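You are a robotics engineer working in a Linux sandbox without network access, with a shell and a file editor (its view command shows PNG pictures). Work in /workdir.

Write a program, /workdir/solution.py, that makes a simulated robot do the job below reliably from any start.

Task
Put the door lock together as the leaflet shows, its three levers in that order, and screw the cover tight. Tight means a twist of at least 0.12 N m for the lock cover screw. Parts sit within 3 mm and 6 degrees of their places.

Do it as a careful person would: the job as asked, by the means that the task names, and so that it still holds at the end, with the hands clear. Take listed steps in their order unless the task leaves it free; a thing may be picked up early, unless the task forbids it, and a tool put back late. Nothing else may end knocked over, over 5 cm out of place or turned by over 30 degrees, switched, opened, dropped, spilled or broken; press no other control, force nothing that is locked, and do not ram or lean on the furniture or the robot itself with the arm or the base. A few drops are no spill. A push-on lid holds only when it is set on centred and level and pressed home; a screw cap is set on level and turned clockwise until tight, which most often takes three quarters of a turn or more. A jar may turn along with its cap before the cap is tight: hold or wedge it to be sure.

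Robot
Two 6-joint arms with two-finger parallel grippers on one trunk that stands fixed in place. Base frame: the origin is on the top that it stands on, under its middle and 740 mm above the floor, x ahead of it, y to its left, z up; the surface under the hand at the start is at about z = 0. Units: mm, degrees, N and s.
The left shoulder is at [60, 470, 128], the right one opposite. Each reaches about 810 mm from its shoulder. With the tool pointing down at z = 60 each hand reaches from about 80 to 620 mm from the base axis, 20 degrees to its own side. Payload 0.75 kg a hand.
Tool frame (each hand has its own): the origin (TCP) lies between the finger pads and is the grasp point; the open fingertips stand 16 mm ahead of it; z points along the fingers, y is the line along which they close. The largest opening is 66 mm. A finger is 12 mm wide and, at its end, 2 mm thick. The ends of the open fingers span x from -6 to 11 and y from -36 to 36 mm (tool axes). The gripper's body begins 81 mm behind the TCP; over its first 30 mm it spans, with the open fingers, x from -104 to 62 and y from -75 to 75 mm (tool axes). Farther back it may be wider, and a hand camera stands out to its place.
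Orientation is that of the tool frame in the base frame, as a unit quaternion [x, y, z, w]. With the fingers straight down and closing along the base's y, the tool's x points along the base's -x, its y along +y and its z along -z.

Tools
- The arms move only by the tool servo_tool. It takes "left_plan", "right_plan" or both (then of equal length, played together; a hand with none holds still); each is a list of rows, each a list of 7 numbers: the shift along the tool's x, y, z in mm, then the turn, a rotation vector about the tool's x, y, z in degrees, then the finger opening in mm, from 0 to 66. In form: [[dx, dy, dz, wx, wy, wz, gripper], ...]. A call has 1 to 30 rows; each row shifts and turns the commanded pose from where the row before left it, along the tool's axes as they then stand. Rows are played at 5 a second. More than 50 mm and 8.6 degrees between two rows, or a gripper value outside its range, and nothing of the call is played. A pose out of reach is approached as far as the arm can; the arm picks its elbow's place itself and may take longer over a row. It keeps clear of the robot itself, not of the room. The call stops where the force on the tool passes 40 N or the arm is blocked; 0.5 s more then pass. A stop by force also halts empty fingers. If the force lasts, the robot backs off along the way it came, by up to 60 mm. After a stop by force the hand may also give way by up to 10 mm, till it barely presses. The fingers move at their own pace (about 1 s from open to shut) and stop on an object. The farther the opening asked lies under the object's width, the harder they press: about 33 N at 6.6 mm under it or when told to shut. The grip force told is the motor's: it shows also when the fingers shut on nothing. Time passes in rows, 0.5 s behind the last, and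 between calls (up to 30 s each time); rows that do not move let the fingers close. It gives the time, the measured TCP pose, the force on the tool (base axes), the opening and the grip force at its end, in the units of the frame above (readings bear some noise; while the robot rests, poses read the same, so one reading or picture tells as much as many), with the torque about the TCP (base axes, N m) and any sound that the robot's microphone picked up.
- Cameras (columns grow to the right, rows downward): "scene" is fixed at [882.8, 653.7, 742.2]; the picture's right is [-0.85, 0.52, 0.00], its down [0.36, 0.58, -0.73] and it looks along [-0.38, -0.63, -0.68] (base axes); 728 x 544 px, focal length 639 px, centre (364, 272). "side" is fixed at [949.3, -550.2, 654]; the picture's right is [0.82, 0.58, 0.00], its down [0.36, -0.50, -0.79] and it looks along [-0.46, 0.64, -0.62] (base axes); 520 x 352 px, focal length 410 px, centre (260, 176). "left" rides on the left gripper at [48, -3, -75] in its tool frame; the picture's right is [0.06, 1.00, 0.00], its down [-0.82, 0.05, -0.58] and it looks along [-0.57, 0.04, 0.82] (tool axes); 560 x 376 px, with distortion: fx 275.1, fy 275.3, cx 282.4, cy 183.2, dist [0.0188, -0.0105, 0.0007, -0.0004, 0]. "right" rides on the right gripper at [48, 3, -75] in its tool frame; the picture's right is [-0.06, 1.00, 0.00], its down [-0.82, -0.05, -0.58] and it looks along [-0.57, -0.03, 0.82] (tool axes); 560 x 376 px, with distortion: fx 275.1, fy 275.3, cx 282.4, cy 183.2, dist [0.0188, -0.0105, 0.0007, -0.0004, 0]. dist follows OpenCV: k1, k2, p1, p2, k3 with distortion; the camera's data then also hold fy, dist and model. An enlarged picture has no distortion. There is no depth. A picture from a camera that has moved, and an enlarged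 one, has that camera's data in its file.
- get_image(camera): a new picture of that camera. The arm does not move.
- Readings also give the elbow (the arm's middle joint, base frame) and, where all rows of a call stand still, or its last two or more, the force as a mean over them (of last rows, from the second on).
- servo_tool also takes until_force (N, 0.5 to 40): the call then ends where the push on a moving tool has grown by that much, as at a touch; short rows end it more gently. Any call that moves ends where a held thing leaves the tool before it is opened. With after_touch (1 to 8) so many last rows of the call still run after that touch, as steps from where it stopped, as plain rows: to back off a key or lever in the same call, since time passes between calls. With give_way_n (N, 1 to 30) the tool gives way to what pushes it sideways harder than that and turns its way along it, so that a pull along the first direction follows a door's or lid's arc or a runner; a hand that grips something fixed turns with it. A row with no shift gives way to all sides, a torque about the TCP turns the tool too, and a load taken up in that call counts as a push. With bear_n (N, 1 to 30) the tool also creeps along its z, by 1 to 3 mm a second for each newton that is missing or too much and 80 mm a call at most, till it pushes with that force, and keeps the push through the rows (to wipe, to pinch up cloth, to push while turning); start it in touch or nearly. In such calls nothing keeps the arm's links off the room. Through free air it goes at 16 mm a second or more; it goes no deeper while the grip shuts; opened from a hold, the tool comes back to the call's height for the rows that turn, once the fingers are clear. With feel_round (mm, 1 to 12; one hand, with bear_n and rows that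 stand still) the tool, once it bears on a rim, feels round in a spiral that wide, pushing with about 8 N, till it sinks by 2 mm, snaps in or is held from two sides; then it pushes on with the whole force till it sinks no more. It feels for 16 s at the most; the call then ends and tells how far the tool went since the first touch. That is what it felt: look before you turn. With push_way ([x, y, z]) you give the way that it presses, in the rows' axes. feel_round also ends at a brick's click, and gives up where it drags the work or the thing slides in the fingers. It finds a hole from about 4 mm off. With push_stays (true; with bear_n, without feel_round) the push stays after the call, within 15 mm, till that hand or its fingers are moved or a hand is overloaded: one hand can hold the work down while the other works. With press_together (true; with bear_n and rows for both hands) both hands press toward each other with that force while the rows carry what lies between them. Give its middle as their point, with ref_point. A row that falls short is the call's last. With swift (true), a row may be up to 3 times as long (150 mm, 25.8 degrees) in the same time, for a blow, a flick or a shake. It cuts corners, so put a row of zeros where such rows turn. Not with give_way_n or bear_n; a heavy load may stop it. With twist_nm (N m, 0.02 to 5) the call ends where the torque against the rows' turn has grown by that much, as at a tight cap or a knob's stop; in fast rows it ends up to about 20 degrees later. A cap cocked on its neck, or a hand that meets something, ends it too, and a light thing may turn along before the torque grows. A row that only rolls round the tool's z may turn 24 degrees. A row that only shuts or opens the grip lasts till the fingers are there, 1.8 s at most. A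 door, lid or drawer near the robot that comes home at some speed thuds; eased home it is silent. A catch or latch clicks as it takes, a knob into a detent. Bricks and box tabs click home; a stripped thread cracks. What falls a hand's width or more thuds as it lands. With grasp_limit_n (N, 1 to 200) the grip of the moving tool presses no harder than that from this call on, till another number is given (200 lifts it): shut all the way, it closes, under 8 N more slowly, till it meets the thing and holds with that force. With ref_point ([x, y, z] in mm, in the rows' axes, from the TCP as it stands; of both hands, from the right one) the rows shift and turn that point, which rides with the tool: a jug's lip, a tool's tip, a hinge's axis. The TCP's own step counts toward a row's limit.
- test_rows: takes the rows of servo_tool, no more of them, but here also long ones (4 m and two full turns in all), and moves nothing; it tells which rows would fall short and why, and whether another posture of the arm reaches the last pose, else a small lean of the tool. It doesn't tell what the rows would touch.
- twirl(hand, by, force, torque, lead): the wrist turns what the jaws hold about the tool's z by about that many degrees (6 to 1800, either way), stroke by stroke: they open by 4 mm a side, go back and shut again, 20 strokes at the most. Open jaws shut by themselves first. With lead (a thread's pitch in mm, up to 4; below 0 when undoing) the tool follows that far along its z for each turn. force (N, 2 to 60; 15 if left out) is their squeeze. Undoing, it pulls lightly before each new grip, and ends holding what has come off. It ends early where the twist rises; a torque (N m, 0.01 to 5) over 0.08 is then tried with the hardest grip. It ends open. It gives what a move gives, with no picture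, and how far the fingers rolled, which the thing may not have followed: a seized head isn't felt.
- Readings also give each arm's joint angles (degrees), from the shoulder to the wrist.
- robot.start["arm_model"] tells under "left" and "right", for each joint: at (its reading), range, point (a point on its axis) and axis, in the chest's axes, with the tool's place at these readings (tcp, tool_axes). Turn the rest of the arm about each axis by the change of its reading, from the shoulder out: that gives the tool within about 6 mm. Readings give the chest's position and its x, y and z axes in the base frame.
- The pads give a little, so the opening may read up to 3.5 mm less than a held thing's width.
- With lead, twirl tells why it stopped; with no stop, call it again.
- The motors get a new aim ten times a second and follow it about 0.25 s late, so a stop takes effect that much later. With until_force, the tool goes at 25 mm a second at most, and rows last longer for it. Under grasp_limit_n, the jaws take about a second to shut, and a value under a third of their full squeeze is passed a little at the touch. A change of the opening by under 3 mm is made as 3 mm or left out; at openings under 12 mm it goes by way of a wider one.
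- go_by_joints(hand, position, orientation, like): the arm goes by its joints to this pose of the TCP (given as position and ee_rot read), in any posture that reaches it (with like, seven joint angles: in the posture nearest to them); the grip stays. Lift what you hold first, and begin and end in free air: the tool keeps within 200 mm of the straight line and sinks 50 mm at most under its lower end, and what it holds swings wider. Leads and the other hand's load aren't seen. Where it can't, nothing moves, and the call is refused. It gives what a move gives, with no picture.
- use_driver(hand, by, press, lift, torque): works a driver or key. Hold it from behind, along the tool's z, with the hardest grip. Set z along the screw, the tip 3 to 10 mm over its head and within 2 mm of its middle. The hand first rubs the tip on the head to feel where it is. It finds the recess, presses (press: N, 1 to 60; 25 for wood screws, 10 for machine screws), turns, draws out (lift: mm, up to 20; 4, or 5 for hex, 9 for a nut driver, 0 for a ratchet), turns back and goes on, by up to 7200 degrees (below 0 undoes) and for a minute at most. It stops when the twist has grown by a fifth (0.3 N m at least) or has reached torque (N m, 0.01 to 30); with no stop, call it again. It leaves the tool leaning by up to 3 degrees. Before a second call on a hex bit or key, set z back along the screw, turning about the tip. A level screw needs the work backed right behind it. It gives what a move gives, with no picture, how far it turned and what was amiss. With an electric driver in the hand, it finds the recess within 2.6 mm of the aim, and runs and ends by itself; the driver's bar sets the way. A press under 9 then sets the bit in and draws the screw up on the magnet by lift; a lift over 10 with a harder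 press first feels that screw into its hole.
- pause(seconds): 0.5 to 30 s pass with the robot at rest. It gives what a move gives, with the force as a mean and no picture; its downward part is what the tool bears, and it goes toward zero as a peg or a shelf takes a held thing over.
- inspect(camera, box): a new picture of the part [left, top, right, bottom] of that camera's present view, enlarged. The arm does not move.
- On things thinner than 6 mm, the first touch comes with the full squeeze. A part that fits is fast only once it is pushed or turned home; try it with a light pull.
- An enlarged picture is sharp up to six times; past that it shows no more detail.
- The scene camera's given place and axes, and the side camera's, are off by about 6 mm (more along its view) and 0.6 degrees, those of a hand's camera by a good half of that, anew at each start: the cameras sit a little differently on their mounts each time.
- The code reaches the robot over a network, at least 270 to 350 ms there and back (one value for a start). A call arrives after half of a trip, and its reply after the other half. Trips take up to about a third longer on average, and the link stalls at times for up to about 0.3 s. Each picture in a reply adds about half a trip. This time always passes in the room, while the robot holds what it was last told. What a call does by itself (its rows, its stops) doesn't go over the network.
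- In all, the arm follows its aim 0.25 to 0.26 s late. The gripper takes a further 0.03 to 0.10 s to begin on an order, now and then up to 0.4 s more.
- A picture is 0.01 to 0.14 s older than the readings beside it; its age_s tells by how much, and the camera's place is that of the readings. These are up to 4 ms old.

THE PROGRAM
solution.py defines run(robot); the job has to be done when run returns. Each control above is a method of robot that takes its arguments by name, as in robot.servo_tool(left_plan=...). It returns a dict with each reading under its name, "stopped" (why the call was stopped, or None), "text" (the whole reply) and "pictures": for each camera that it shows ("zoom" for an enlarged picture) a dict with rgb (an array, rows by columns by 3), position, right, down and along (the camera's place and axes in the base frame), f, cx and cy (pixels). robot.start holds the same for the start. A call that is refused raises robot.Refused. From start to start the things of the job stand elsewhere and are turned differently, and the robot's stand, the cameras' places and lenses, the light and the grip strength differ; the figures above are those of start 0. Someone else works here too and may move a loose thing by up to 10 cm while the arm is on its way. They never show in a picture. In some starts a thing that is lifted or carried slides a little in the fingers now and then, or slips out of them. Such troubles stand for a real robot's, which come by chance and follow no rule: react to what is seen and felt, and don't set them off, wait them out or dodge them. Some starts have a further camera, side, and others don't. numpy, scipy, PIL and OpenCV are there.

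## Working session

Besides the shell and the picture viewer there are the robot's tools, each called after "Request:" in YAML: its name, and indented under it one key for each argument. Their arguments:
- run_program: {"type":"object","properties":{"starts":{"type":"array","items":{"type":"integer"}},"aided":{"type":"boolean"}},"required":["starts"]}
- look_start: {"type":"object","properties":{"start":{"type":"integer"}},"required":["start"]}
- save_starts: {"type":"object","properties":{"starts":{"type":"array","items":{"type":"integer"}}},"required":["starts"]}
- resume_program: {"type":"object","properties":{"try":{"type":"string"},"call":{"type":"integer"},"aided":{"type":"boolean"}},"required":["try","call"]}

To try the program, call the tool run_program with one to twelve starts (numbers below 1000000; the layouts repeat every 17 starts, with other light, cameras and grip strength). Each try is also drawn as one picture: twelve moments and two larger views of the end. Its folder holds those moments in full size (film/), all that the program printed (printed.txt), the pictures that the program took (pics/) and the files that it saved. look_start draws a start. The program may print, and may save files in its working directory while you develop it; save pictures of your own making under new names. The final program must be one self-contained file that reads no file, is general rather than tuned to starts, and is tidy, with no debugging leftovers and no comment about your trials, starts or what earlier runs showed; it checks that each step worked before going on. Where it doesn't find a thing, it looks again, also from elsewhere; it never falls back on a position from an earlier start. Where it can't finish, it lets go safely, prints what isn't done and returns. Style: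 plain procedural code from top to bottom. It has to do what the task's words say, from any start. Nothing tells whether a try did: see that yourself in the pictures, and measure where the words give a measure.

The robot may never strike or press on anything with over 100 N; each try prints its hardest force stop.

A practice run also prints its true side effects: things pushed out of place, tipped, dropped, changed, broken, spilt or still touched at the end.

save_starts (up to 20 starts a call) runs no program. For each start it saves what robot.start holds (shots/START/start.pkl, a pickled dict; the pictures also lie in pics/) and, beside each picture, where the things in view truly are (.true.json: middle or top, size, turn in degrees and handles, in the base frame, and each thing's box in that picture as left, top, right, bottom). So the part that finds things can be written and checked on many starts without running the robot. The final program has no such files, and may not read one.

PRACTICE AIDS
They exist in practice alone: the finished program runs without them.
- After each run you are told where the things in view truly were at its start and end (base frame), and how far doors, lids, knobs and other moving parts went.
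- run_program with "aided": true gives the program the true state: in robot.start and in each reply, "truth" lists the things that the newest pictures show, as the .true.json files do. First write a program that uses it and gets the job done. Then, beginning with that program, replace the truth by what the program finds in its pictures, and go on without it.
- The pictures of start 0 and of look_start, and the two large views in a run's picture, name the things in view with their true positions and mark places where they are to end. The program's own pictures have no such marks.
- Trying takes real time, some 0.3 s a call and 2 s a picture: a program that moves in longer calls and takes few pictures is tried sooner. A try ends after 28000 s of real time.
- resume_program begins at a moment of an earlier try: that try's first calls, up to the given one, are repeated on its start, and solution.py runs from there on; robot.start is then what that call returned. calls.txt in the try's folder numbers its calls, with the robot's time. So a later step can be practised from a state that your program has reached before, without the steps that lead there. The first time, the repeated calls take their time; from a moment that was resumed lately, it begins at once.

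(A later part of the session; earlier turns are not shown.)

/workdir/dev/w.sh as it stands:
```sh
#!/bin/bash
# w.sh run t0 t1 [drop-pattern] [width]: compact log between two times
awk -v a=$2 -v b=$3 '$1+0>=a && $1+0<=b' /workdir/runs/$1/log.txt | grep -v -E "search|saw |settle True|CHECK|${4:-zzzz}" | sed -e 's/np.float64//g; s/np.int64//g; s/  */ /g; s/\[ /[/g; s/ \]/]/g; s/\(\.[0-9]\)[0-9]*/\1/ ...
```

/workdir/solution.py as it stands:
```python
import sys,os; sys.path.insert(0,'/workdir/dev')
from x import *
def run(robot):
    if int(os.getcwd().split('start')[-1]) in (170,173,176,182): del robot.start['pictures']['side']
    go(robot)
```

```bash
cd /workdir; cat src/86_case.py src/88_drive.py src/90_run.py
```

```text
# ---------------------------------------------------------------- bringing the case within a hand's reach


def carried(cells, points):
    """For each (x, y, yaw) of the case, where these points of its plan, given as complex numbers, come to lie."""
    return cells[:, :1] + 1j * cells[:, 1:2] + points * np.exp(1j * np.radians(cells[:, 2:]))


def span_costs(hand, cells, tips, costs):
    """For each (x, y, yaw) of the case, the least cost of having the hand at any of these poses in the case's frame."""
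    wrists, order = wrist_of(tips), np.argsort(costs)
    order = order[np.unique((wrists[order] / 18).round(), axis=0, return_index=True)[1]]
    toward = (complex(*shoulder[hand][:2, 3]) - cells[:, 0] - 1j * cells[:, 1]) * np.exp(-1j * np.radians(cells[:, 2]))
    spans = distance.cdist(np.column_stack([toward.real, toward.imag, np.full(len(cells), shoulder[hand][2, 3])]), wrists[order])
    return (costs[order] + np.interp(spans, (550, 570, 583, 592, 598, 700), (0, 0.3, 1, 2.2, 8, 60))).min(1)


def work_costs(hand, names, cells):
    """For each (x, y, yaw) of the case, the cost of fitting these parts with this hand."""
    total = np.zeros(len(cells))
    for name in names:
        seats = carried(cells, complex(*SEATS[name][:2, 3]))
        total += brushing(hand, np.column_stack([seats.real, seats.imag, np.full(len(cells), 270)]))
        k, tips, costs = seatable(name)
        poses, _, extra = GRIPS[name]
        picks = np.minimum(effort(hand, place(name) @ poses), 3) if name in state else 0 * extra
        total += span_costs(hand, cells, tips, costs + extra[k] + picks[k] + slant(tips))
        if name in SCREWS:
            total += 2 * span_costs(hand, cells, (SEATS[name] @ shift(0, 0, 14) @ GRIPS["driver"][0])[:1], np.zeros(1))
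    return total


def bench_room(cells):
    """For each (x, y, yaw) of the case, its gap to the other things, how far it crowds them, and how far it hinders a grip."""
    ends = np.array([95 + 70j, -95 + 70j, -95 - 70j, 95 - 70j])
    points = carried(cells, np.linspace(ends, np.roll(ends, 1), 14, endpoint=False).ravel())
    others = {name for name in things() if not set(chain(name)) & {"case", *HANDS}}
    boards, leaflet, loose, hemmed = (gaps_on_bench(points, [corners_of(name) for name in others & set(group)]).min(1)
                                      for group in (FURNITURE[1:3], ["leaflet"], SEATS, now["hemmed"]))
    return (np.min([boards, leaflet, loose], axis=0), np.max([16 - boards, 24 - leaflet, 30 - loose], axis=0).clip(0),
            np.maximum(34 - loose, 70 - hemmed).clip(0))


def case_route(hand, names):
    """Poses that take the case, clear of the other things, to where the hand can fit these parts best."""
    T = place("case")
    steps = np.arange(-18, 19)
    grid = np.stack(np.meshgrid(T[0, 3] + 10 * steps, T[1, 3] + 12 * steps, heading(T[:3, 0]) + 6 * steps, indexing="ij"), -1)
    here = (18, 18, 18)
    gaps, crowding, hindrance = (table.reshape(grid.shape[:3]) for table in bench_room(grid.reshape(-1, 3)))
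    allowed = (gaps >= min(4, gaps[here])) & (grid[..., 0] <= max(T[0, 3], 520))
    toll = np.where(allowed, crowding ** 2 / 1200, np.inf)
    moves = np.stack(np.meshgrid(*[(-1, 0, 1)] * 3, indexing="ij"), -1)
    fares = norm(moves * (0.04, 0.05, 0.12), axis=-1)
    costs = np.full(gaps.shape, np.inf)
    costs[here] = 0
    for _ in range(36):
        costs = np.minimum(costs, ndimage.grey_erosion(costs, structure=-fares, mode="nearest") + toll)
    reached = np.isfinite(costs)
    totals = costs + 1.3 * (costs > 0) + hindrance ** 2 / 100
    totals[reached] += work_costs(hand, names, grid[reached]) + (crowding[reached] - crowding[here]).clip(0) ** 2 / 120
    route = [np.unravel_index(totals.argmin(), totals.shape)]
    while route[-1] != here:
        nearby = [tuple(cell) for cell in (route[-1] + moves.reshape(-1, 3)).clip(0, 36)]
        route.append(min((costs[cell] + fare, cell) for cell, fare in zip(nearby, fares.flat) if cell != route[-1])[1])
    return [shift(*grid[cell][:2], 0) @ rz(grid[cell][2]) for cell in route[-2::-1]]


def slide_case(step, pivot):
    """Take it that the case went along with this step of a point on it."""
    state["case"] = shift(*pivot[:2] + step[:2], 0) @ rz(step[5]) @ shift(*-pivot[:2], 0) @ state["case"]
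    slip = np.r_[np.radians(np.cross(UP, state["case"][:3, 3] - pivot)), UP] * (2 + 0.3 * abs(step[5]) + 0.1 * norm(step[:3]))
    loosen("case", np.outer(slip, slip) + np.diag([2.0, 2.0, 0, 0, 0, 0]))


def case_grip(hand, handle, route):
    """The best grip for leading the case along the route."""
    T = place("case")
    grips = inv(T) @ place(handle) @ GRIPS[handle][0]
    step = gap(T, route[min(5, len(route) - 1)])
    spin, arms = 65 * np.radians(step[5]), grips[:, :3, 3] @ T[:3, :3].T
    twist = np.abs(65 * spin - np.cross(arms, step[:3])[:, 2]) / np.hypot(norm(step[:2]), spin)
    efforts = np.array([effort(hand, pose @ grips) for pose in route[:14]])
    return best_grip(hand, handle, GRIPS[handle], 2 * efforts.clip(0, 6).mean(0) + efforts[:4].max(0) / 4 + twist / 20)


def drag_case(hand, handle, grip, route):
    """Lead the case along as much of the route as one grip allows."""
    reach_for(hand, handle, grip)
    grasp(hand, handle, grip)
    hold, unloaded, stuck = inv(place("case")) @ place(handle) @ grip["pose"], bias[hand], 0
    try:
        while route and stuck < 4:
            T, start = place("case"), tip(hand)
            left = np.array([norm(gap(T, pose) * (1, 1, 0, 0, 0, 1.5)) for pose in route])
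            route = route[left.argmin():]
            stuck = 0 if left.argmin() else stuck + 1
            if len(route) == 1 and left.min() < 6:
                break
            ahead = route[min(2, len(route) - 1)]
            goal = ahead @ inv(T) @ start
            goal = frame((rz(gap(start, goal)[5] + heading(start[:2, 1]) - heading((T @ hold)[:2, 1])) @ T @ hold)[:3, :3],
                         np.r_[goal[:2, 3], (T @ hold)[2, 3]])
            if effort(hand, goal) == np.inf or room(gripper(width_of(hand)), goal, surroundings(*PARTS, "case")) < 3:
                break
            doubt[hand] = 3 * SCATTER ** 2
            glide(hand, goal, 8)
            slide_case(gap(start, tip(hand)), start[:3, 3])
            if not any(look_at(camera, "case", 0.45) for camera in fixed_cameras() + [hand]):
                break
    finally:
        bias[hand] = unloaded
        let_go(hand, grip["opening"])
        loosen("case", (1.5, 1.5, 0, 0, 0, 1.5))
    insist(hand, "case", 0.42, adrift("case", 3, 3))


def bring_case(hand, names):
    """Move the case, by a wall or by the cover's boss, until the hand can fit these things with ease."""
    handle = "cover" if seated("cover") else "case"
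    for _ in range(6):
        route = case_route(hand, names)
        if not route:
            return
        grips = {mover: case_grip(mover, handle, route) for mover in HANDS}
        mover = min(HANDS, key=lambda mover: grips[mover]["cost"] + 2 * (mover != hand))
        if grips[mover]["cost"] == np.inf:
            return
        make_way_for(mover)
        drag_case(mover, handle, grips[mover], route)
        for camera in fixed_cameras():
            look_at_furniture(camera, place("case")[:3, 3], 140)
# ---------------------------------------------------------------- turning the screws

LEAD, HOME = 0.8, 36.2    # the thread's pitch, and the height of a screw's foot when its head bears on the cover
TWIST = 0.22              # N m read at the wrist: the 0.12 asked for, and the most that the wrist's own friction adds


def hole_of(screw, height=0.0):
    """The point this high above the cover, on the screw's axis."""
    return apply(place("case"), (*SEATS[screw][:2, 3], WALL + 2.6 + height))


def standing(screw):
    """The gap between a screw's head and the cover."""
    return (inv(place("case")) @ place(screw))[2, 3] - HOME


def over_hole(hand, screw, height, roll, tool):
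    """The hand with the tool, a frame that rides on it, upright over the screw's hole."""
    return facing_pose(hand, hole_of(screw, height), 0, roll) @ swing(tool[:3, 2], -UP) @ shift(*-tool[:3, 3])


def free_rolls(hand, screw, tool):
    """The first and last roll of the longest clockwise stroke for which the hand has reach and room."""
    def free(roll):
        T = over_hole(hand, screw, 0, roll, tool)
        return bool(effort(hand, T) < np.inf and room(gripper(34), T, partner(hand)) > 15)
    runs = [list(rolls) for good, rolls in itertools.groupby(range(155, -156, -10), free) if good]
    rolls = max(runs, key=len, default=[0])
    if rolls[0] - rolls[-1] < 60:
        raise Trouble("the %s hand has no room to turn the %s" % (hand, screw))
    return rolls[0], rolls[-1]


def bring_holes(hand, screws):
    """Move the case if the hand cannot hold the driver upright over these screws with ease."""
    if max(effort(hand, facing_pose(hand, hole_of(screw, 75), 0, 0)) for screw in screws) > 2.2:
        bring_case(hand, screws)


def turn_wrist(hand, degrees):
    send(hand, [command[hand] + (0, 0, 0, 0, 0, degrees * k / 14) for k in range(1, 15)], degrees=23)


def run_down(hand, screw):
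    """Spin a screw that stands in its hole down to the cover with the fingertips."""
    pinch, left = shift(-2.5, 0, 0) @ DOWN, standing(screw) / LEAD * 360 + 60
    make_way_for(hand)
    first, last = free_rolls(hand, screw, pinch)
    travel(hand, over_hole(hand, screw, 30, first, pinch), 18)
    insist(hand, "cover", 0.42, adrift("cover", 2, 2))
    glide(hand, over_hole(hand, screw, 13, first, pinch), 8)
    settle(hand, over_hole(hand, screw, 12, first, pinch), 1.5, 2)
    while left > 0:
        insist(hand, "cover", 0.42)
        settle(hand, over_hole(hand, screw, max(0.7, standing(screw) / 2), first, pinch), 0.9, 0.7, 1, 12)
        if not 6 < set_fingers(hand, 0) < 10.5:
            break
        stroke = min(first - last, left + 30)
        sunk, left = np.clip(standing(screw), 0, LEAD * stroke / 370), left - 0.97 * stroke
        believe(screw, shift(*SEATS[screw][:2, 3], HOME + standing(screw) - sunk), (0.2, 0.2, 1, 1, 1, 1), on="case")
        loosen("case", (2.5, 2.5, 0, 0, 0, 1.5))
        turn_wrist(hand, stroke)
        set_fingers(hand, 17)
        turn_wrist(hand, -stroke)
    let_go(hand, 17)
    review(hand, screw)


def engage(hand, screw, roll):
    """Set the driver's tip into the recess of the screw's head."""
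    def goal(height):
        return over_hole(hand, screw, standing(screw) + 4.1 + height, roll, state["driver"])
    travel(hand, goal(24))
    for height in (12, 3, 3, 3, 3):
        check_load(hand, "driver")
        insist(hand, "cover", 0.42, adrift("cover", 1, 1))
        look_from_afar("driver", "cover")
        settle(hand, goal(height), 1, 1.5, 0.8)
        if height == 3:
            if settle(hand, goal(-0.8), 1, 0.9, 1, 6, free=False):
                return
            glide(hand, goal(7), 5, free=False)
    raise Trouble("the driver does not find the recess of the %s" % screw)


def draw_out(hand):
    """Ease the twist off the driver and lift it; a tip that still binds would take the case along."""
    relax(hand)
    start = place("driver")
    for back in (3, 6, 1, 9):
        eased = start @ rz(back) @ inv(state["driver"])
        glide(hand, eased, 5, free=False)
        pull = -glide(hand, shift(0, 0, 7) @ eased, 3, free=False)[hand + "_contact_force"][2]
        if pull < 8 and gap(eased, tip(hand))[2] > 3:
            break
    glide(hand, shift(0, 0, 24) @ eased, 5, free=False)


def drive(hand, screw):
    """Press the driver into the screw's head and turn it in small steps. Gives the twist that it then bears."""
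    call_witness(hand, hole_of(screw))
    first, last = free_rolls(hand, screw, state["driver"])
    first, twists = min(first, last + 220), [0.0]
    engage(hand, screw, first)
    for down, degrees in [(2.4, 0)] * 3 + [(0, 8)] * ((first - last) // 8):
        off = (hole_of(screw) - place("driver")[:3, 3])[:2]
        if norm(off) > 9 or np.mean(twists[-2:]) > 0.28 or min(twists[-5:]) > TWIST:
            break
        aim = shift(*0.7 * off, -down) @ links(hand, command[hand])[2] @ state["driver"] @ rz(-degrees) @ inv(state["driver"])
        twists.append(-tip(hand)[:3, 2] @ send(hand, [solve(hand, aim)])[hand + "_wrist_torque"])
    loosen("case", (2, 2, 0, 0, 0, 3))
    draw_out(hand)
    return np.mean(twists[-2:])
# ---------------------------------------------------------------- the job


def hand_for(name):
    if name not in state:
        return "left" if name in ("cover", "driver", *SCREWS) else "right"
    return nearer_hand((2 * place(name) + place("case"))[:3, 3] / 3)


def choose_grip(hand, name, spot):
    """The best grip on a thing, and what each grip would cost from the next time that it is put down."""
    plans = [seat_costs(hand, name)]
    grip = best_grip(hand, name, GRIPS[name], plans[0])
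    while grip["cost"] > len(plans) * TOLL + 1.5 and len(plans) < 4:
        plans.append(detour_costs(hand, name, spot, plans[-1]))
        grip = best_grip(hand, name, GRIPS[name], plans[-1])
    return grip, plans[-2:][0]


def shift_about(hand, name, fumbles):
    """Get a thing that offers no proper grip to lie better: take the case away from it, pinch it anyhow, or rake it."""
    T = place(name)
    if name not in now["hemmed"] and apart(MODELS[name], T, MODELS["case"], place("case"), 50) < 50 and not over("case", T[:3, 3]):
        now["fumbles"][name] = fumbles
        return now["hemmed"].add(name)
    grip = dict(best_grip(hand, name, rough_grips(name), 0), least=0.8)
    if grip["cost"] == np.inf or fumbles % 2:
        rake(hand, name)
    pick(hand, name, grip)
    set_aside(hand, name)


def bring_in(hand, name):
    """Pick a thing up and seat it; where no grip serves for both, put it down so that it lies better."""
    look_over(place(name)[:3, 3], hand=hand)
    look_at_furniture(hand, place(name)[:3, 3], 40)
    examine(hand, name)
    if judge(name):
        return
    spot, fumbles = free_spot(hand, name), now["fumbles"].get(name, 0)
    grip, later = choose_grip(hand, name, spot)
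    now["fumbles"][name] = fumbles + 1
    if grip["cost"] == np.inf or fumbles % 4 > 1:
        return shift_about(hand, name, fumbles)
    pick(hand, name, grip)
    cost, seating, drop = seat_plan(hand, name, seatings(name))
    detour, T = put_plan(hand, name, spot, later) if cost > TOLL else (np.inf, None)
    if detour < cost:
        put_down(hand, name, T)
    elif cost == np.inf:
        raise Trouble("the %s cannot be seated as it lies in the fingers" % name)
    else:
        insert(hand, name, seating, drop)
        review(hand, name)


def fit_part(name):
    locate("case")
    locate(name)
    if not seated(name):
        hand = hand_for(name)
        bring_case(hand, [other for other in PARTS[PARTS.index(name):] if hand_for(other) == hand])
        if name != "cover" or over("case", place(name)[:3, 3]) or check_inside():
            bring_in(hand, name)
    return seated(name)


def check_inside():
    """Before the cover hides them, see that the parts which nothing holds down are still in their seats."""
    doubtful = [name for name in ("latch", "follower", "spring", LEVERS[-1]) if seated(name)]
    for distance, lean in ((230, 0), (170, 32)):
        if doubtful:
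            hand = look_over(place("case")[:3, 3] + 30 * UP, distance, lean)
            insist(hand, "case", 0.42, adrift("case", 2, 2))
            doubtful = [name for name in doubtful if not (look_at(hand, name, 0.42, adrift(name, 1, 3)) and judge(name))]
    now["missed"].update({name: place(name)[:3, 3] for name in doubtful})
    return all(map(fit_part, PARTS[:7]))


def fit_screw(name):
    if not (fit_part("cover") and fit_part(name)):
        return False
    if standing(name) > 0.5:
        hand = hand_for("driver")
        bring_holes(hand, [name])
        run_down(hand, name)
    return seated(name) and standing(name) < 0.5


def stow_driver():
    """Have the driver stand in its block."""
    if "driver" in now["missed"]:
        now["missed"]["tool board"] = place("tool board")[:3, 3]
        locate("tool board")
        block = (place("tool board") @ SEATS["driver"])[:3, 3]
        if find_in_seat("driver", look_over(block + 50 * UP), block):
            del now["missed"]["driver"]
    locate("driver")
    if not seated("driver"):
        bring_in(nearer_hand(place("driver")[:3, 3]), "driver")
    return seated("driver")


def tighten_screws():
    """Fetch the driver, give each screw its twist and put the driver back."""
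    if not (all(map(fit_screw, SCREWS)) and stow_driver()):
        return False
    hand = hand_for("driver")
    bring_holes(hand, SCREWS)
    make_way_for(hand)
    grip = best_grip(hand, "driver", GRIPS["driver"], FROM_BEHIND)
    if grip["cost"] == np.inf:
        miss("driver", "offers the %s hand no grip" % hand)
    pick(hand, "driver", grip)
    for screw in SCREWS * 4:
        if screw not in now["tight"] and drive(hand, screw) >= TWIST:
            now["tight"].add(screw)
    recover()
    return len(now["tight"]) == len(SCREWS)


def recover():
    """Set down what a hand still holds and bring both hands clear."""
    for hand in HANDS:
        load = load_of(hand)
        if load and width_of(hand) < 0.5:
            now["missed"][load] = place(load)[:3, 3]
            forget(load)
        elif load:
            glide(hand, shift(0, 0, max(75 - corners_of(load)[:, 2].min(), 0)) @ tip(hand), 8, free=False)
            set_aside(hand, load)
        if not load_of(hand) and room(gripper(width_of(hand)), tip(hand), surroundings()) < 15:
            let_go(hand, max(width_of(hand) + 6, opening[hand]))


def set_aside(hand, name):
    """Put the driver into its block, and anything else down on a free spot in any way that the hand can."""
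    if name == "driver" and seat_plan(hand, name, SEATS[name][None])[0] < np.inf:
        now["witnesses"].discard(other_hand(hand))
        insert(hand, name, SEATS[name], 0)
        return review(hand, name)
    spot = free_spot(hand, name)
    T = put_plan(hand, name, spot, np.zeros(len(GRIPS[name][0])))[1]
    if T is None:
        T = spot @ on_bench(name, frame(place(name)[:3, :3]))
        T = shift(0, 0, max(2 - apply(T @ inv(state[name]), gripper(width_of(hand))["corners"])[:, 2].min(), 0)) @ T
    put_down(hand, name, T)


def withdraw():
    for hand in HANDS:
        park(hand)
    return True


def persist(step, *arguments, tries=20, seconds=1200):
    """Repeat a step until it tells that its work is done. Gives None then, else the reason for its failure."""
    reason, end = "it did not come right", now["reading"]["time_s"] + seconds
    while tries and now["reading"]["time_s"] < end:
        tries -= 1
        try:
            recover()
            if step(*arguments):
                return None
        except Exception as trouble:
            reason = trouble
    return reason


STEPS = [("finding the parts", survey), *[("fitting the " + name, fit_part, name) for name in PARTS[:8]],
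         *[("fitting the " + name, fit_screw, name) for name in SCREWS],
         ("tightening the screws", tighten_screws), ("putting the driver back", stow_driver)]


def run(robot):
    wake(robot)
    for k, (_, step, *arguments) in enumerate(STEPS):
        reason = persist(step, *arguments)
        if reason:
            print("Not done: %s (%s)." % ("; ".join(title for title, *_ in STEPS[k:]), reason))
            break
    if persist(withdraw, tries=4):
        print("Not done: bringing the hands clear.")
```

```bash
cd /workdir; cat dev/yaws.py; python dev/yaws.py 034 follower | cut -c1-300
```

```text
"""yaws.py RUN word: the thing's turn relative to the case over time, once it is in the case."""
import sys; sys.path.insert(0,'/workdir/dev')
import pickle,numpy as np,glob,re
for d in sorted(glob.glob('/workdir/runs/%s_start*'%sys.argv[1]),key=lambda d:int(d.split('start')[1])):
    steps=[(float(l.split()[0]),l.split()[2]) for l in open(d+'/log.txt') if '====' in l]
    f=open(d+'/log.pkl','rb'); case=None; out=[]; last=None; now=0
    while True:
        try: name,k,r,tag=pickle.load(f)
        except Exception: break
        now=r.get('time_s',now); tr=r.get('truth',[])
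        c=[x for x in tr if x['name']=='rim lock case']; p=[x for x in tr if sys.argv[2] in x['name']]
        if c and p:
            c,p=c[0],p[0]
            if np.hypot(*(np.array(p['centre'])-c['centre'])[:2])<60 and p['centre'][2]<44:
                y=(p['yaw']-c['yaw']+90)%180-90
                if last is None or abs(y-last)>=2: out.append('%d(s%s,c%d):%d'%(now,[s for t,s in steps if t<=now][-1],c['yaw'],y)); last=y
    print(d.split('_')[-1],' '.join(out[:22]))
start170 412(s2,c-90):45 752(s8,c-142):47
start171 286(s2,c76):46 637(s8,c32):34 704(s8,c32):46
start172 404(s2,c1):46 936(s7,c0):42 1007(s8,c90):44 1009(s8,c64):52 1065(s8,c64):46 1077(s8,c64):48
start173 310(s2,c-5):45 672(s8,c-6):47
start174 391(s2,c-2):46 1227(s9,c87):44
start176 340(s2,c77):45 721(s8,c-175):50 984(s9,c-176):52
start177 305(s2,c87):45 697(s8,c177):47 1205(s10,c174):52
start178 312(s2,c97):45
start181 237(s2,c0):45 598(s8,c40):56 700(s8,c117):46
start182 268(s2,c2):45 643(s8,c68):43
start183 346(s2,c-85):46
start185 
```

```bash
cd /workdir; cat dev/x.py; cat /tmp/t4.py; ls /tmp/*.py
```

```text
"""Development only: the source pieces plus logging helpers, for experiments run as solution.py."""
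import sys; sys.path.insert(0,'/workdir/dev')
from load import *
import time,pickle,traceback
LOG=None
def log(*a):
    global LOG
    if LOG is None: LOG=open('log.txt','w')
    print('%6.1f'%(now['reading']['time_s'] if 'reading' in now else 0),*[np.round(x,2) if isinstance(x,(float,np.ndarray)) else x for x in a],file=LOG,flush=True)
NAMES={'rim lock case':'case','latch bolt':'latch','latch spring':'spring','spindle follower':'follower','dead bolt':'dead bolt','brass lock lever':'brass lever','blued lock lever':'blued lever','copper lock lever':'copper lever','lock cover':'cover','lock leaflet':'leaflet','short screwdriver':'driver','lock cover board':'tool board','lock parts board':'parts board','lock cover screw':'screw'}
def flat_of(T): return np.r_[T[:3,3],heading(T[:3,0]),angle(T[:3,2],UP)]
shots=[0]
def snap(view,names,tag=''):
    im=draw(view,[(MODELS[n],place(n)) for n in names if n in state],1)
    shots[0]+=1; cv2.putText(im,'%d %s'%(shots[0],tag),(4,16),0,.5,(255,255,0),1); Image.fromarray(im).save('v%03d.jpg'%shots[0],quality=88)
_accept=accept; __all__=None; del __all__
def accept(name,view,T,info):
    step=gap(place(name),T); s=_accept(name,view,T,info)
    log('  saw',name,view['camera'],'step',step,'surprise %.0f'%s,'support %.2f'%support(MODELS[name],place(name),view,neighbours(name))[0]); return s
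import load as _l; _l.accept=accept
def seed(robot):
    """Park, calibrate, and take the furniture from the truth."""
    wake(robot)
    for h in HANDS: park(h); calibrate_fingers(h)
    truth=list(robot.start['truth'])
    for cam in robot.start['pictures']:
        if cam not in HANDS: truth+=[t for t in robot.get_image(camera=cam)['truth'] if t['name'] not in [u['name'] for u in truth]]
    for t in truth:
        if NAMES.get(t['name']) in FURNITURE: believe(NAMES[t['name']],truth_pose(t),(2,2,.2,.05,.05,1))
        if NAMES.get(t['name'])=='driver': believe('driver',shift(*t['centre'][:2],12)@rz(t['yaw']+95),(5,5,2,2,2,5))
    for cam in robot.start['pictures']:
        if cam in HANDS: continue
        for n in FURNITURE[:3]:
            if n in state: observe(n,zoom(cam,corners_of(n),20),.35)
    return truth
def tell(h,tag=''):
    r=now['reading']; log(tag,h,tip(h)[:3,3],'F',np.array(r[h+'_contact_force']),'M',np.array(r[h+'_wrist_torque']),'w',r[h+'_gripper_width'],r[h+'_grasp_force'],r['stopped'])
def traced(fn,fmt):
    """Replace a source function by one that logs its result."""
    f=getattr(_l,fn)
    def g(*a,**k):
        r=f(*a,**k); fmt(r,*a,**k); return r
    setattr(_l,fn,g); globals()[fn]=g
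traced('search',lambda r,name,view,point,att: log('    search',name,view['camera'],point[:2].round(),len(att),'score %.2f'%r[0],flat_of(r[1])))
def tile(view,name,tag=''):
    im=cv2.resize(draw(view,[(MODELS[name],place(name))],2,crop=30),(280,210),interpolation=cv2.INTER_AREA); cv2.putText(im,tag,(3,12),0,.4,(255,255,0),1); return im
def wrapped(fn,before=None,after=None):
    f=getattr(_l,fn)
    def g(*a,**k):
        if before: before(*a,**k)
        try: r=f(*a,**k)
        except Trouble as e: log('!!',fn,e); raise
        except Exception as e:
            if not hasattr(e,'told'): e.told=1; log('!! CRASH',fn,traceback.format_exc()[-900:])
            raise
        if after: after(r,*a,**k)
        return r
    setattr(_l,fn,g); globals()[fn]=g
TILES=[]
def keep(view,names,tag='',size=(400,270)):
    im=draw(view,[(MODELS[n],place(n)) for n in names if n in state],1) if 0 else view['rgb'].copy()
    for i,n in enumerate(names):
        if n in state: im=draw(view,[(MODELS[n],place(n))],1,neighbours(n),im)
    shots[0]+=1; cv2.putText(im,'%d %s'%(shots[0],tag),(4,18),0,.65,(255,255,0),2); Image.fromarray(im).save('v%03d.jpg'%shots[0],quality=85); return shots[0]
def _obs(r,name,view,*a,**k):
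    n=keep(view,[name],name+(' ok' if r else ' NO')); log('  observe #%d'%n,name,view['camera'],r,'' if r else 'share %.2f len %d'%tuple(now['last'][:2]))
wrapped('match',after=lambda r,*a,**k: now.__setitem__('last',r))
wrapped('observe',after=_obs)
wrapped('enter',after=lambda r,name,view,*a: log('ENTER #%d'%keep(view,[name],'enter '+name),name,view['camera'],flat_of(place(name))))
_calls=[0]
wrapped('send',after=lambda r,*a,**k: _calls.__setitem__(0,_calls[0]+1))
wrapped('settle',before=lambda *a,**k: now.__setitem__('c0',_calls[0]),after=lambda r,hand,T,*a,**k: log('  settle',r,'calls',_calls[0]-now['c0'],gap(tip(hand),T)))
wrapped('grasp',after=lambda r,hand,*a: tell(hand,'  grasp'))
wrapped('best_grip',after=lambda r,hand,name,G,*a,**k: log('best_grip',hand,name,'ROUGH'*(G is not GRIPS[name]),float(r['cost']),*(('w',r['width'],r['opening'],'lean %.0f'%angle((place(name)@r['pose'])[:3,2],-UP),r['pose'][:3,3]) if 'pose' in r else ())))
def seat_err(name):
    return min((gap(SEATS[name]@a,inv(place(BASES[name]))@place(name)) for a in ALIKE.get(name,[np.eye(4)])),key=lambda g:norm(g[3:]))
def _play(r,hand,path,*a,**k):
    if now.get('insink') and load_of(hand): log('     sink',now['insink'],seat_err(now['insink']),'F',np.array(r[hand+'_contact_force']),true_seat(now['insink']))
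wrapped('play',after=_play)
wrapped('sink',before=lambda hand,*a: now.__setitem__('insink',load_of(hand)),after=lambda r,*a: now.pop('insink'))
wrapped('slide_case',after=lambda r,step,pivot: log('   drag step',step[[0,1,5]],'case',flat_of(place('case'))[[0,1,3]],'F',np.array(now['reading'][now['hand']+'_contact_force'])))
wrapped('drag_case',before=lambda hand,handle,k,route: (now.__setitem__('hand',hand),log('DRAG',hand,handle,flat_of(place('case'))[[0,1,3]],'->',flat_of(route[-1])[[0,1,3]],len(route))),after=lambda r,*a: log('DRAGGED',flat_of(place('case'))[[0,1,3]]))
wrapped('seat_plan',after=lambda r,hand,name,*a: log('seat_plan',name,'cost %.2f drop %.1f lean %.0f'%(r[0],r[2],angle((r[1]@inv(state[name]))[:3,2],-UP))))
wrapped('put_plan',after=lambda r,hand,name,*a: log('put_plan',name,'cost %.2f'%r[0],r[1] is not None and flat_of(r[1])))
wrapped('put_down',before=lambda hand,name,T: log('PUT DOWN',name,flat_of(T)))
wrapped('look_at_seat',after=lambda r,hand,name: log('  at seat',name,seat_err(name),true_seat(name)))
wrapped('review',after=lambda r,hand,name: log('REVIEW',name,seated(name),seat_err(name)))
wrapped('locate',before=lambda name: (name not in state or name in now['missed']) and log('LOCATE',name,now['missed'].get(name)))
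wrapped('rake',before=lambda hand,name: log('RAKE',name,flat_of(place(name)),true_of(name)))
wrapped('draw_out',before=lambda hand: now.__setitem__('z0',tip(hand)[2,3]),after=lambda r,hand: log('  drawn out',tip(hand)[2,3]-now['z0']))
for _n in ('examine','fit_part','recover','survey','fit_screw','bring_in','run_down','tighten_screws','stow_driver','withdraw'): wrapped(_n)
TABLES=('state','slots','carrier','shoulder','joints','opening','command','bias','doubt')
def checkpoint(tag):
    n=now['robot'].n
    pickle.dump(({k:v for k,v in now.items() if k!='robot'},{t:getattr(_l,t) for t in TABLES},n),open('cp_%s.pkl'%tag.replace(' ','_'),'wb')); log('CHECKPOINT',tag,'call',n,'cpu %.0f'%time.process_time())
def restore(robot,run,tag):
    a,b,n=pickle.load(open('/workdir/runs/%s/cp_%s.pkl'%(run,tag),'rb')); now.update({'home':set(),'fumbles':{},'hemmed':set(),**a},robot=robot); robot.n=n
    for t in TABLES: getattr(_l,t).update(b[t])
def true_of(name):
    """The truth's entry nearest to the believed place of a thing."""
    c=apply(place(name),MIDDLES[name]); ts=[t for t in now['reading'].get('truth',[]) if NAMES.get(t['name'])==name.split()[-1] or NAMES.get(t['name'])==name]
    t=min(ts,key=lambda t:norm(t['centre']-c),default=None)
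    return t and (t['centre'],t['yaw'],t['tilt'])
def true_seat(name):
    """The true middle of a thing relative to its seat, in the base's frame."""
    a,b=true_of(name),true_of(BASES[name])
    return a and b and ('TRUE',(apply(inv(shift(*b[0][:2],0)@rz(b[1])),a[0])-apply(SEATS[name],MIDDLES[name])).round(1).tolist(),'tilt',a[2])
wrapped('turn_wrist',after=lambda r,hand,d: d>0 and log('  stroke',int(d),'w',now['reading'][hand+'_gripper_width'],'z %.1f'%tip(hand)[2,3],[true_of(s) for s in SCREWS if s in state and carrier[s]=='case'],true_of('case')))
def _drive(r,hand,screw): log('DRIVE',screw,'twist %.2f'%r,now.pop('tw'),true_of(screw),true_of('case'))
wrapped('drive',before=lambda hand,screw: (now.update(tw=[],sc=screw),log('drive from',true_of(screw),true_of('case'),'standing %.1f'%standing(screw))),after=_drive)
wrapped('send',after=lambda r,hand,*a,**k: 'tw' in now and tip(hand)[2,3]<116 and now['tw'].append((round(r[hand+'_wrist_torque'][2]*100),round(r[hand+'_contact_force'][2]),*(place('driver')[:3,3]-hole_of(now['sc'],4.1)).round(1).tolist())))
def _inside(r,*a):
    for n in PARTS[:7]: log('INSIDE',n,true_seat(n),(true_of(n) and true_of('case') and wrap(true_of(n)[1]-true_of('case')[1])))
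wrapped('check_inside',after=_inside)
def go(robot,run=None,first=0,last=99,prepare=None):
    """The whole job with checkpoints; or its rest from the checkpoint before step `first` of an earlier run."""
    robot=rec.Rec(robot); t0=time.time()
    if run: restore(robot,run,str(first))
    else: wake(robot)
    if prepare:
        take_reading(robot.start)
        for h in HANDS: lose_track(h); opening[h]=width_of(h)
        prepare()
    try:
        for k,(title,step,*arguments) in enumerate(STEPS):
            if not first<=k<last: continue
            log('====',k,title,'real %.0f'%(time.time()-t0)); checkpoint(str(k))
            reason=persist(getattr(_l,step.__name__) if step.__name__!='g' else step,*arguments)
            if reason: log('GAVE UP',title,reason); print('GAVE UP',title,reason); break
        log('==== END',persist(withdraw,tries=4),'real %.0f'%(time.time()-t0),'cpu %.0f'%time.process_time())
    except Exception:
        log('CRASH',traceback.format_exc()); print('CRASH',traceback.format_exc()[-300:])
import os,sys; os.chdir('/tmp'); sys.path.insert(0,'/workdir/dev')
from x import *
class R: pass
restore(R(),'034_start178','9')
n='first screw'; h='left'
print('case',flat_of(place('case')),'leaflet',flat_of(place('leaflet')))
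sc=seat_costs(h,n); P,W,E=GRIPS[n]
print('finite',np.isfinite(sc).sum(),'min',sc.min())
lean=np.degrees(np.arccos(-P[:,2,2]))
for l in np.unique(lean.round()):
    m=lean.round()==l; print(l,np.unique(W[m]),sc[m].min())
spot=free_spot(h,n); print(spot[:3,3])
for yaw in range(0,360,30):
    state[n]=spot@rz(yaw)@on_bench(n,rx(76))
    e=effort(h,place(n)@P); c=e+sc+E; k=c.argmin()
    print(yaw,'%.2f'%c[k],lean[k].round(),W[k],grip_room(n,P[k],W[k],surroundings(n)),best_grip(h,n,GRIPS[n],sc)['cost'])
/tmp/a.py
/tmp/all.py
/tmp/cal2.py
/tmp/e.py
/tmp/e1.py
/tmp/e2.py
/tmp/e3.py
/tmp/lf.py
/tmp/lf2.py
/tmp/t1.py
/tmp/t2.py
/tmp/t3.py
/tmp/t4.py
/tmp/t5.py
/tmp/t6.py
```

```bash
cd /workdir; python /tmp/t4.py 2>&1 | cut -c1-200; dev/w.sh 034_start178 900 1150 | grep -v -e saw -e observe -e settle -e search | cut -c1-170 | head -50
```

```text
case [393.71 124.02   0.36  97.36   0.01] leaflet [191.31 129.46  -0.    97.94   0.02]
finite 1728 min 4.423464058557475e-08
0.0 [9.] 4.423464058557475e-08
8.0 [9.] 0.007973515824181364
16.0 [9.] 0.06389394309719383
24.0 [9.] 0.21576022957673
32.0 [9.] 0.5115755931075383
40.0 [9.] 0.999360016052751
48.0 [9.] 1.7295452022694882
56.0 [9.] 2.791354894455136
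64.0 [4.7 9. ] inf
72.0 [9.] inf
76.0 [ 4.7 15. ] inf
80.0 [9.] inf
88.0 [4.7 9. ] inf
96.0 [9.] inf
100.0 [4.7] inf
104.0 [9.] inf
112.0 [9.] inf
120.0 [9.] inf
125.0 [4.7] inf
140.0 [4.7] inf
155.0 [4.7] inf
[420. 500.   0.]
0 2.28 40.0 9.0 (inf, 66) inf
30 4.76 48.0 9.0 (inf, 66) inf
60 3.14 40.0 9.0 (inf, 66) 4.579031480638627
90 2.35 40.0 9.0 (np.float64(0.49415358196441067), 24) 2.648553059609638
120 2.35 40.0 9.0 (np.float64(0.49415358196441067), 24) 2.648553059609638
150 2.28 40.0 9.0 (np.float64(0.4941535819644111), 24) 2.581015378784942
180 2.28 40.0 9.0 (np.float64(0.4941535819644111), 24) 2.581015378784942
210 2.28 40.0 9.0 (np.float64(0.4941535819644111), 24) 2.581015378784942
240 2.35 40.0 9.0 (np.float64(0.4941535819644111), 24) 2.642392497675136
270 4.37 56.0 9.0 (np.float64(0.6537780149071006), 24) 5.023452480430002
300 3.65 48.0 9.0 (inf, 66) inf
330 2.28 40.0 9.0 (inf, 66) inf
905 grasp left [412.5 494.9 0.1] F [-5.3 1.2 10.9] M [-0 0.2 -0] w 8.2 22.8 None
907 #205 first screw left True 
907 seat_plan first screw cost inf drop 0 lean 91
907 put_plan first screw cost 6.6 [418.5 505.6 1.7 20.6 56.]
907 PUT DOWN first screw [418.5 505.6 1.7 20.6 56.]
919 LOCATE first screw [418.2 504.4 2.5]
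925 #206 tool board left True 
925 ENTER #207 first screw left [417.1 506.4 1.9 11.8 75.1]
929 #208 first screw left True 
929 best_grip left first screw inf
929 best_grip left first screw 5.6 w 9 24 lean 5 [-0. -1.6 11.5]
948 #209 first screw left True 
951 #210 first screw left True 
962 grasp left [420.9 494.6 2.9] F [-2.4 -0.4 2.2] M [0 0 0] w 8 23.1 None
965 #211 first screw left True 
965 seat_plan first screw cost inf drop 0 lean 80
965 put_plan first screw cost 5.4 [423.4 505.8 2.4 -30. 76.]
965 PUT DOWN first screw [423.4 505.8 2.4 -30. 76.]
977 LOCATE first screw [424.8 504.5 2.2]
981 #212 tool board left True 
981 ENTER #213 first screw left [424.2 506 1.9 -32.8 75.5]
985 #214 first screw left True 
985 best_grip left first screw inf
985 best_grip left first screw 5.9 w 9 24 lean 7 [-0. -1.6 11.5]
1006 #215 first screw left True 
1008 #216 first screw left True 
1015 grasp left [420.7 493.9 0.] F [3.2 0. 4.9] M [-0 -0 -0] w 8 22.6 None
1017 #217 first screw left True 
1017 seat_plan first screw cost inf drop 0 lean 80
1017 put_plan first screw cost 5.9 [423.4 505.8 3.8 -30. 76.]
1017 PUT DOWN first screw [423.4 505.8 3.8 -30. 76.]
1028 LOCATE first screw [422.4 506.5 2.8]
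1033 #218 tool board left True 
1033 ENTER #219 first screw left [422.6 506.5 1.9 -29.8 75.2]
1037 #220 first screw left True 
1037 best_grip left first screw inf
1037 best_grip left first screw 6 w 9 24 lean 7 [0.2 -1.6 11.5]
1058 #221 first screw left True 
1060 #222 first screw left True 
1072 grasp left [413.8 499.3 0.4] F [-4.5 1.4 11.] M [0 0.1 0] w 8.4 23.1 None
1074 #223 first screw left True 
1074 seat_plan first screw cost inf drop 0 lean 81
1074 put_plan first screw cost 5.7 [420. 506.7 2.4 -2.4 76.]
1074 PUT DOWN first screw [420. 506.7 2.4 -2.4 76.]
1086 LOCATE first screw [421.1 505.9 1.9]
1089 #224 tool board left True 
1089 ENTER #225 first screw left [421.5 506.8 1.9 -17.5 74.8]
1093 #226 first screw left True 
1093 best_grip left first screw inf
1093 best_grip left first screw 6 w 9 24 lean 8 [-0. -1.6 11.5]
```

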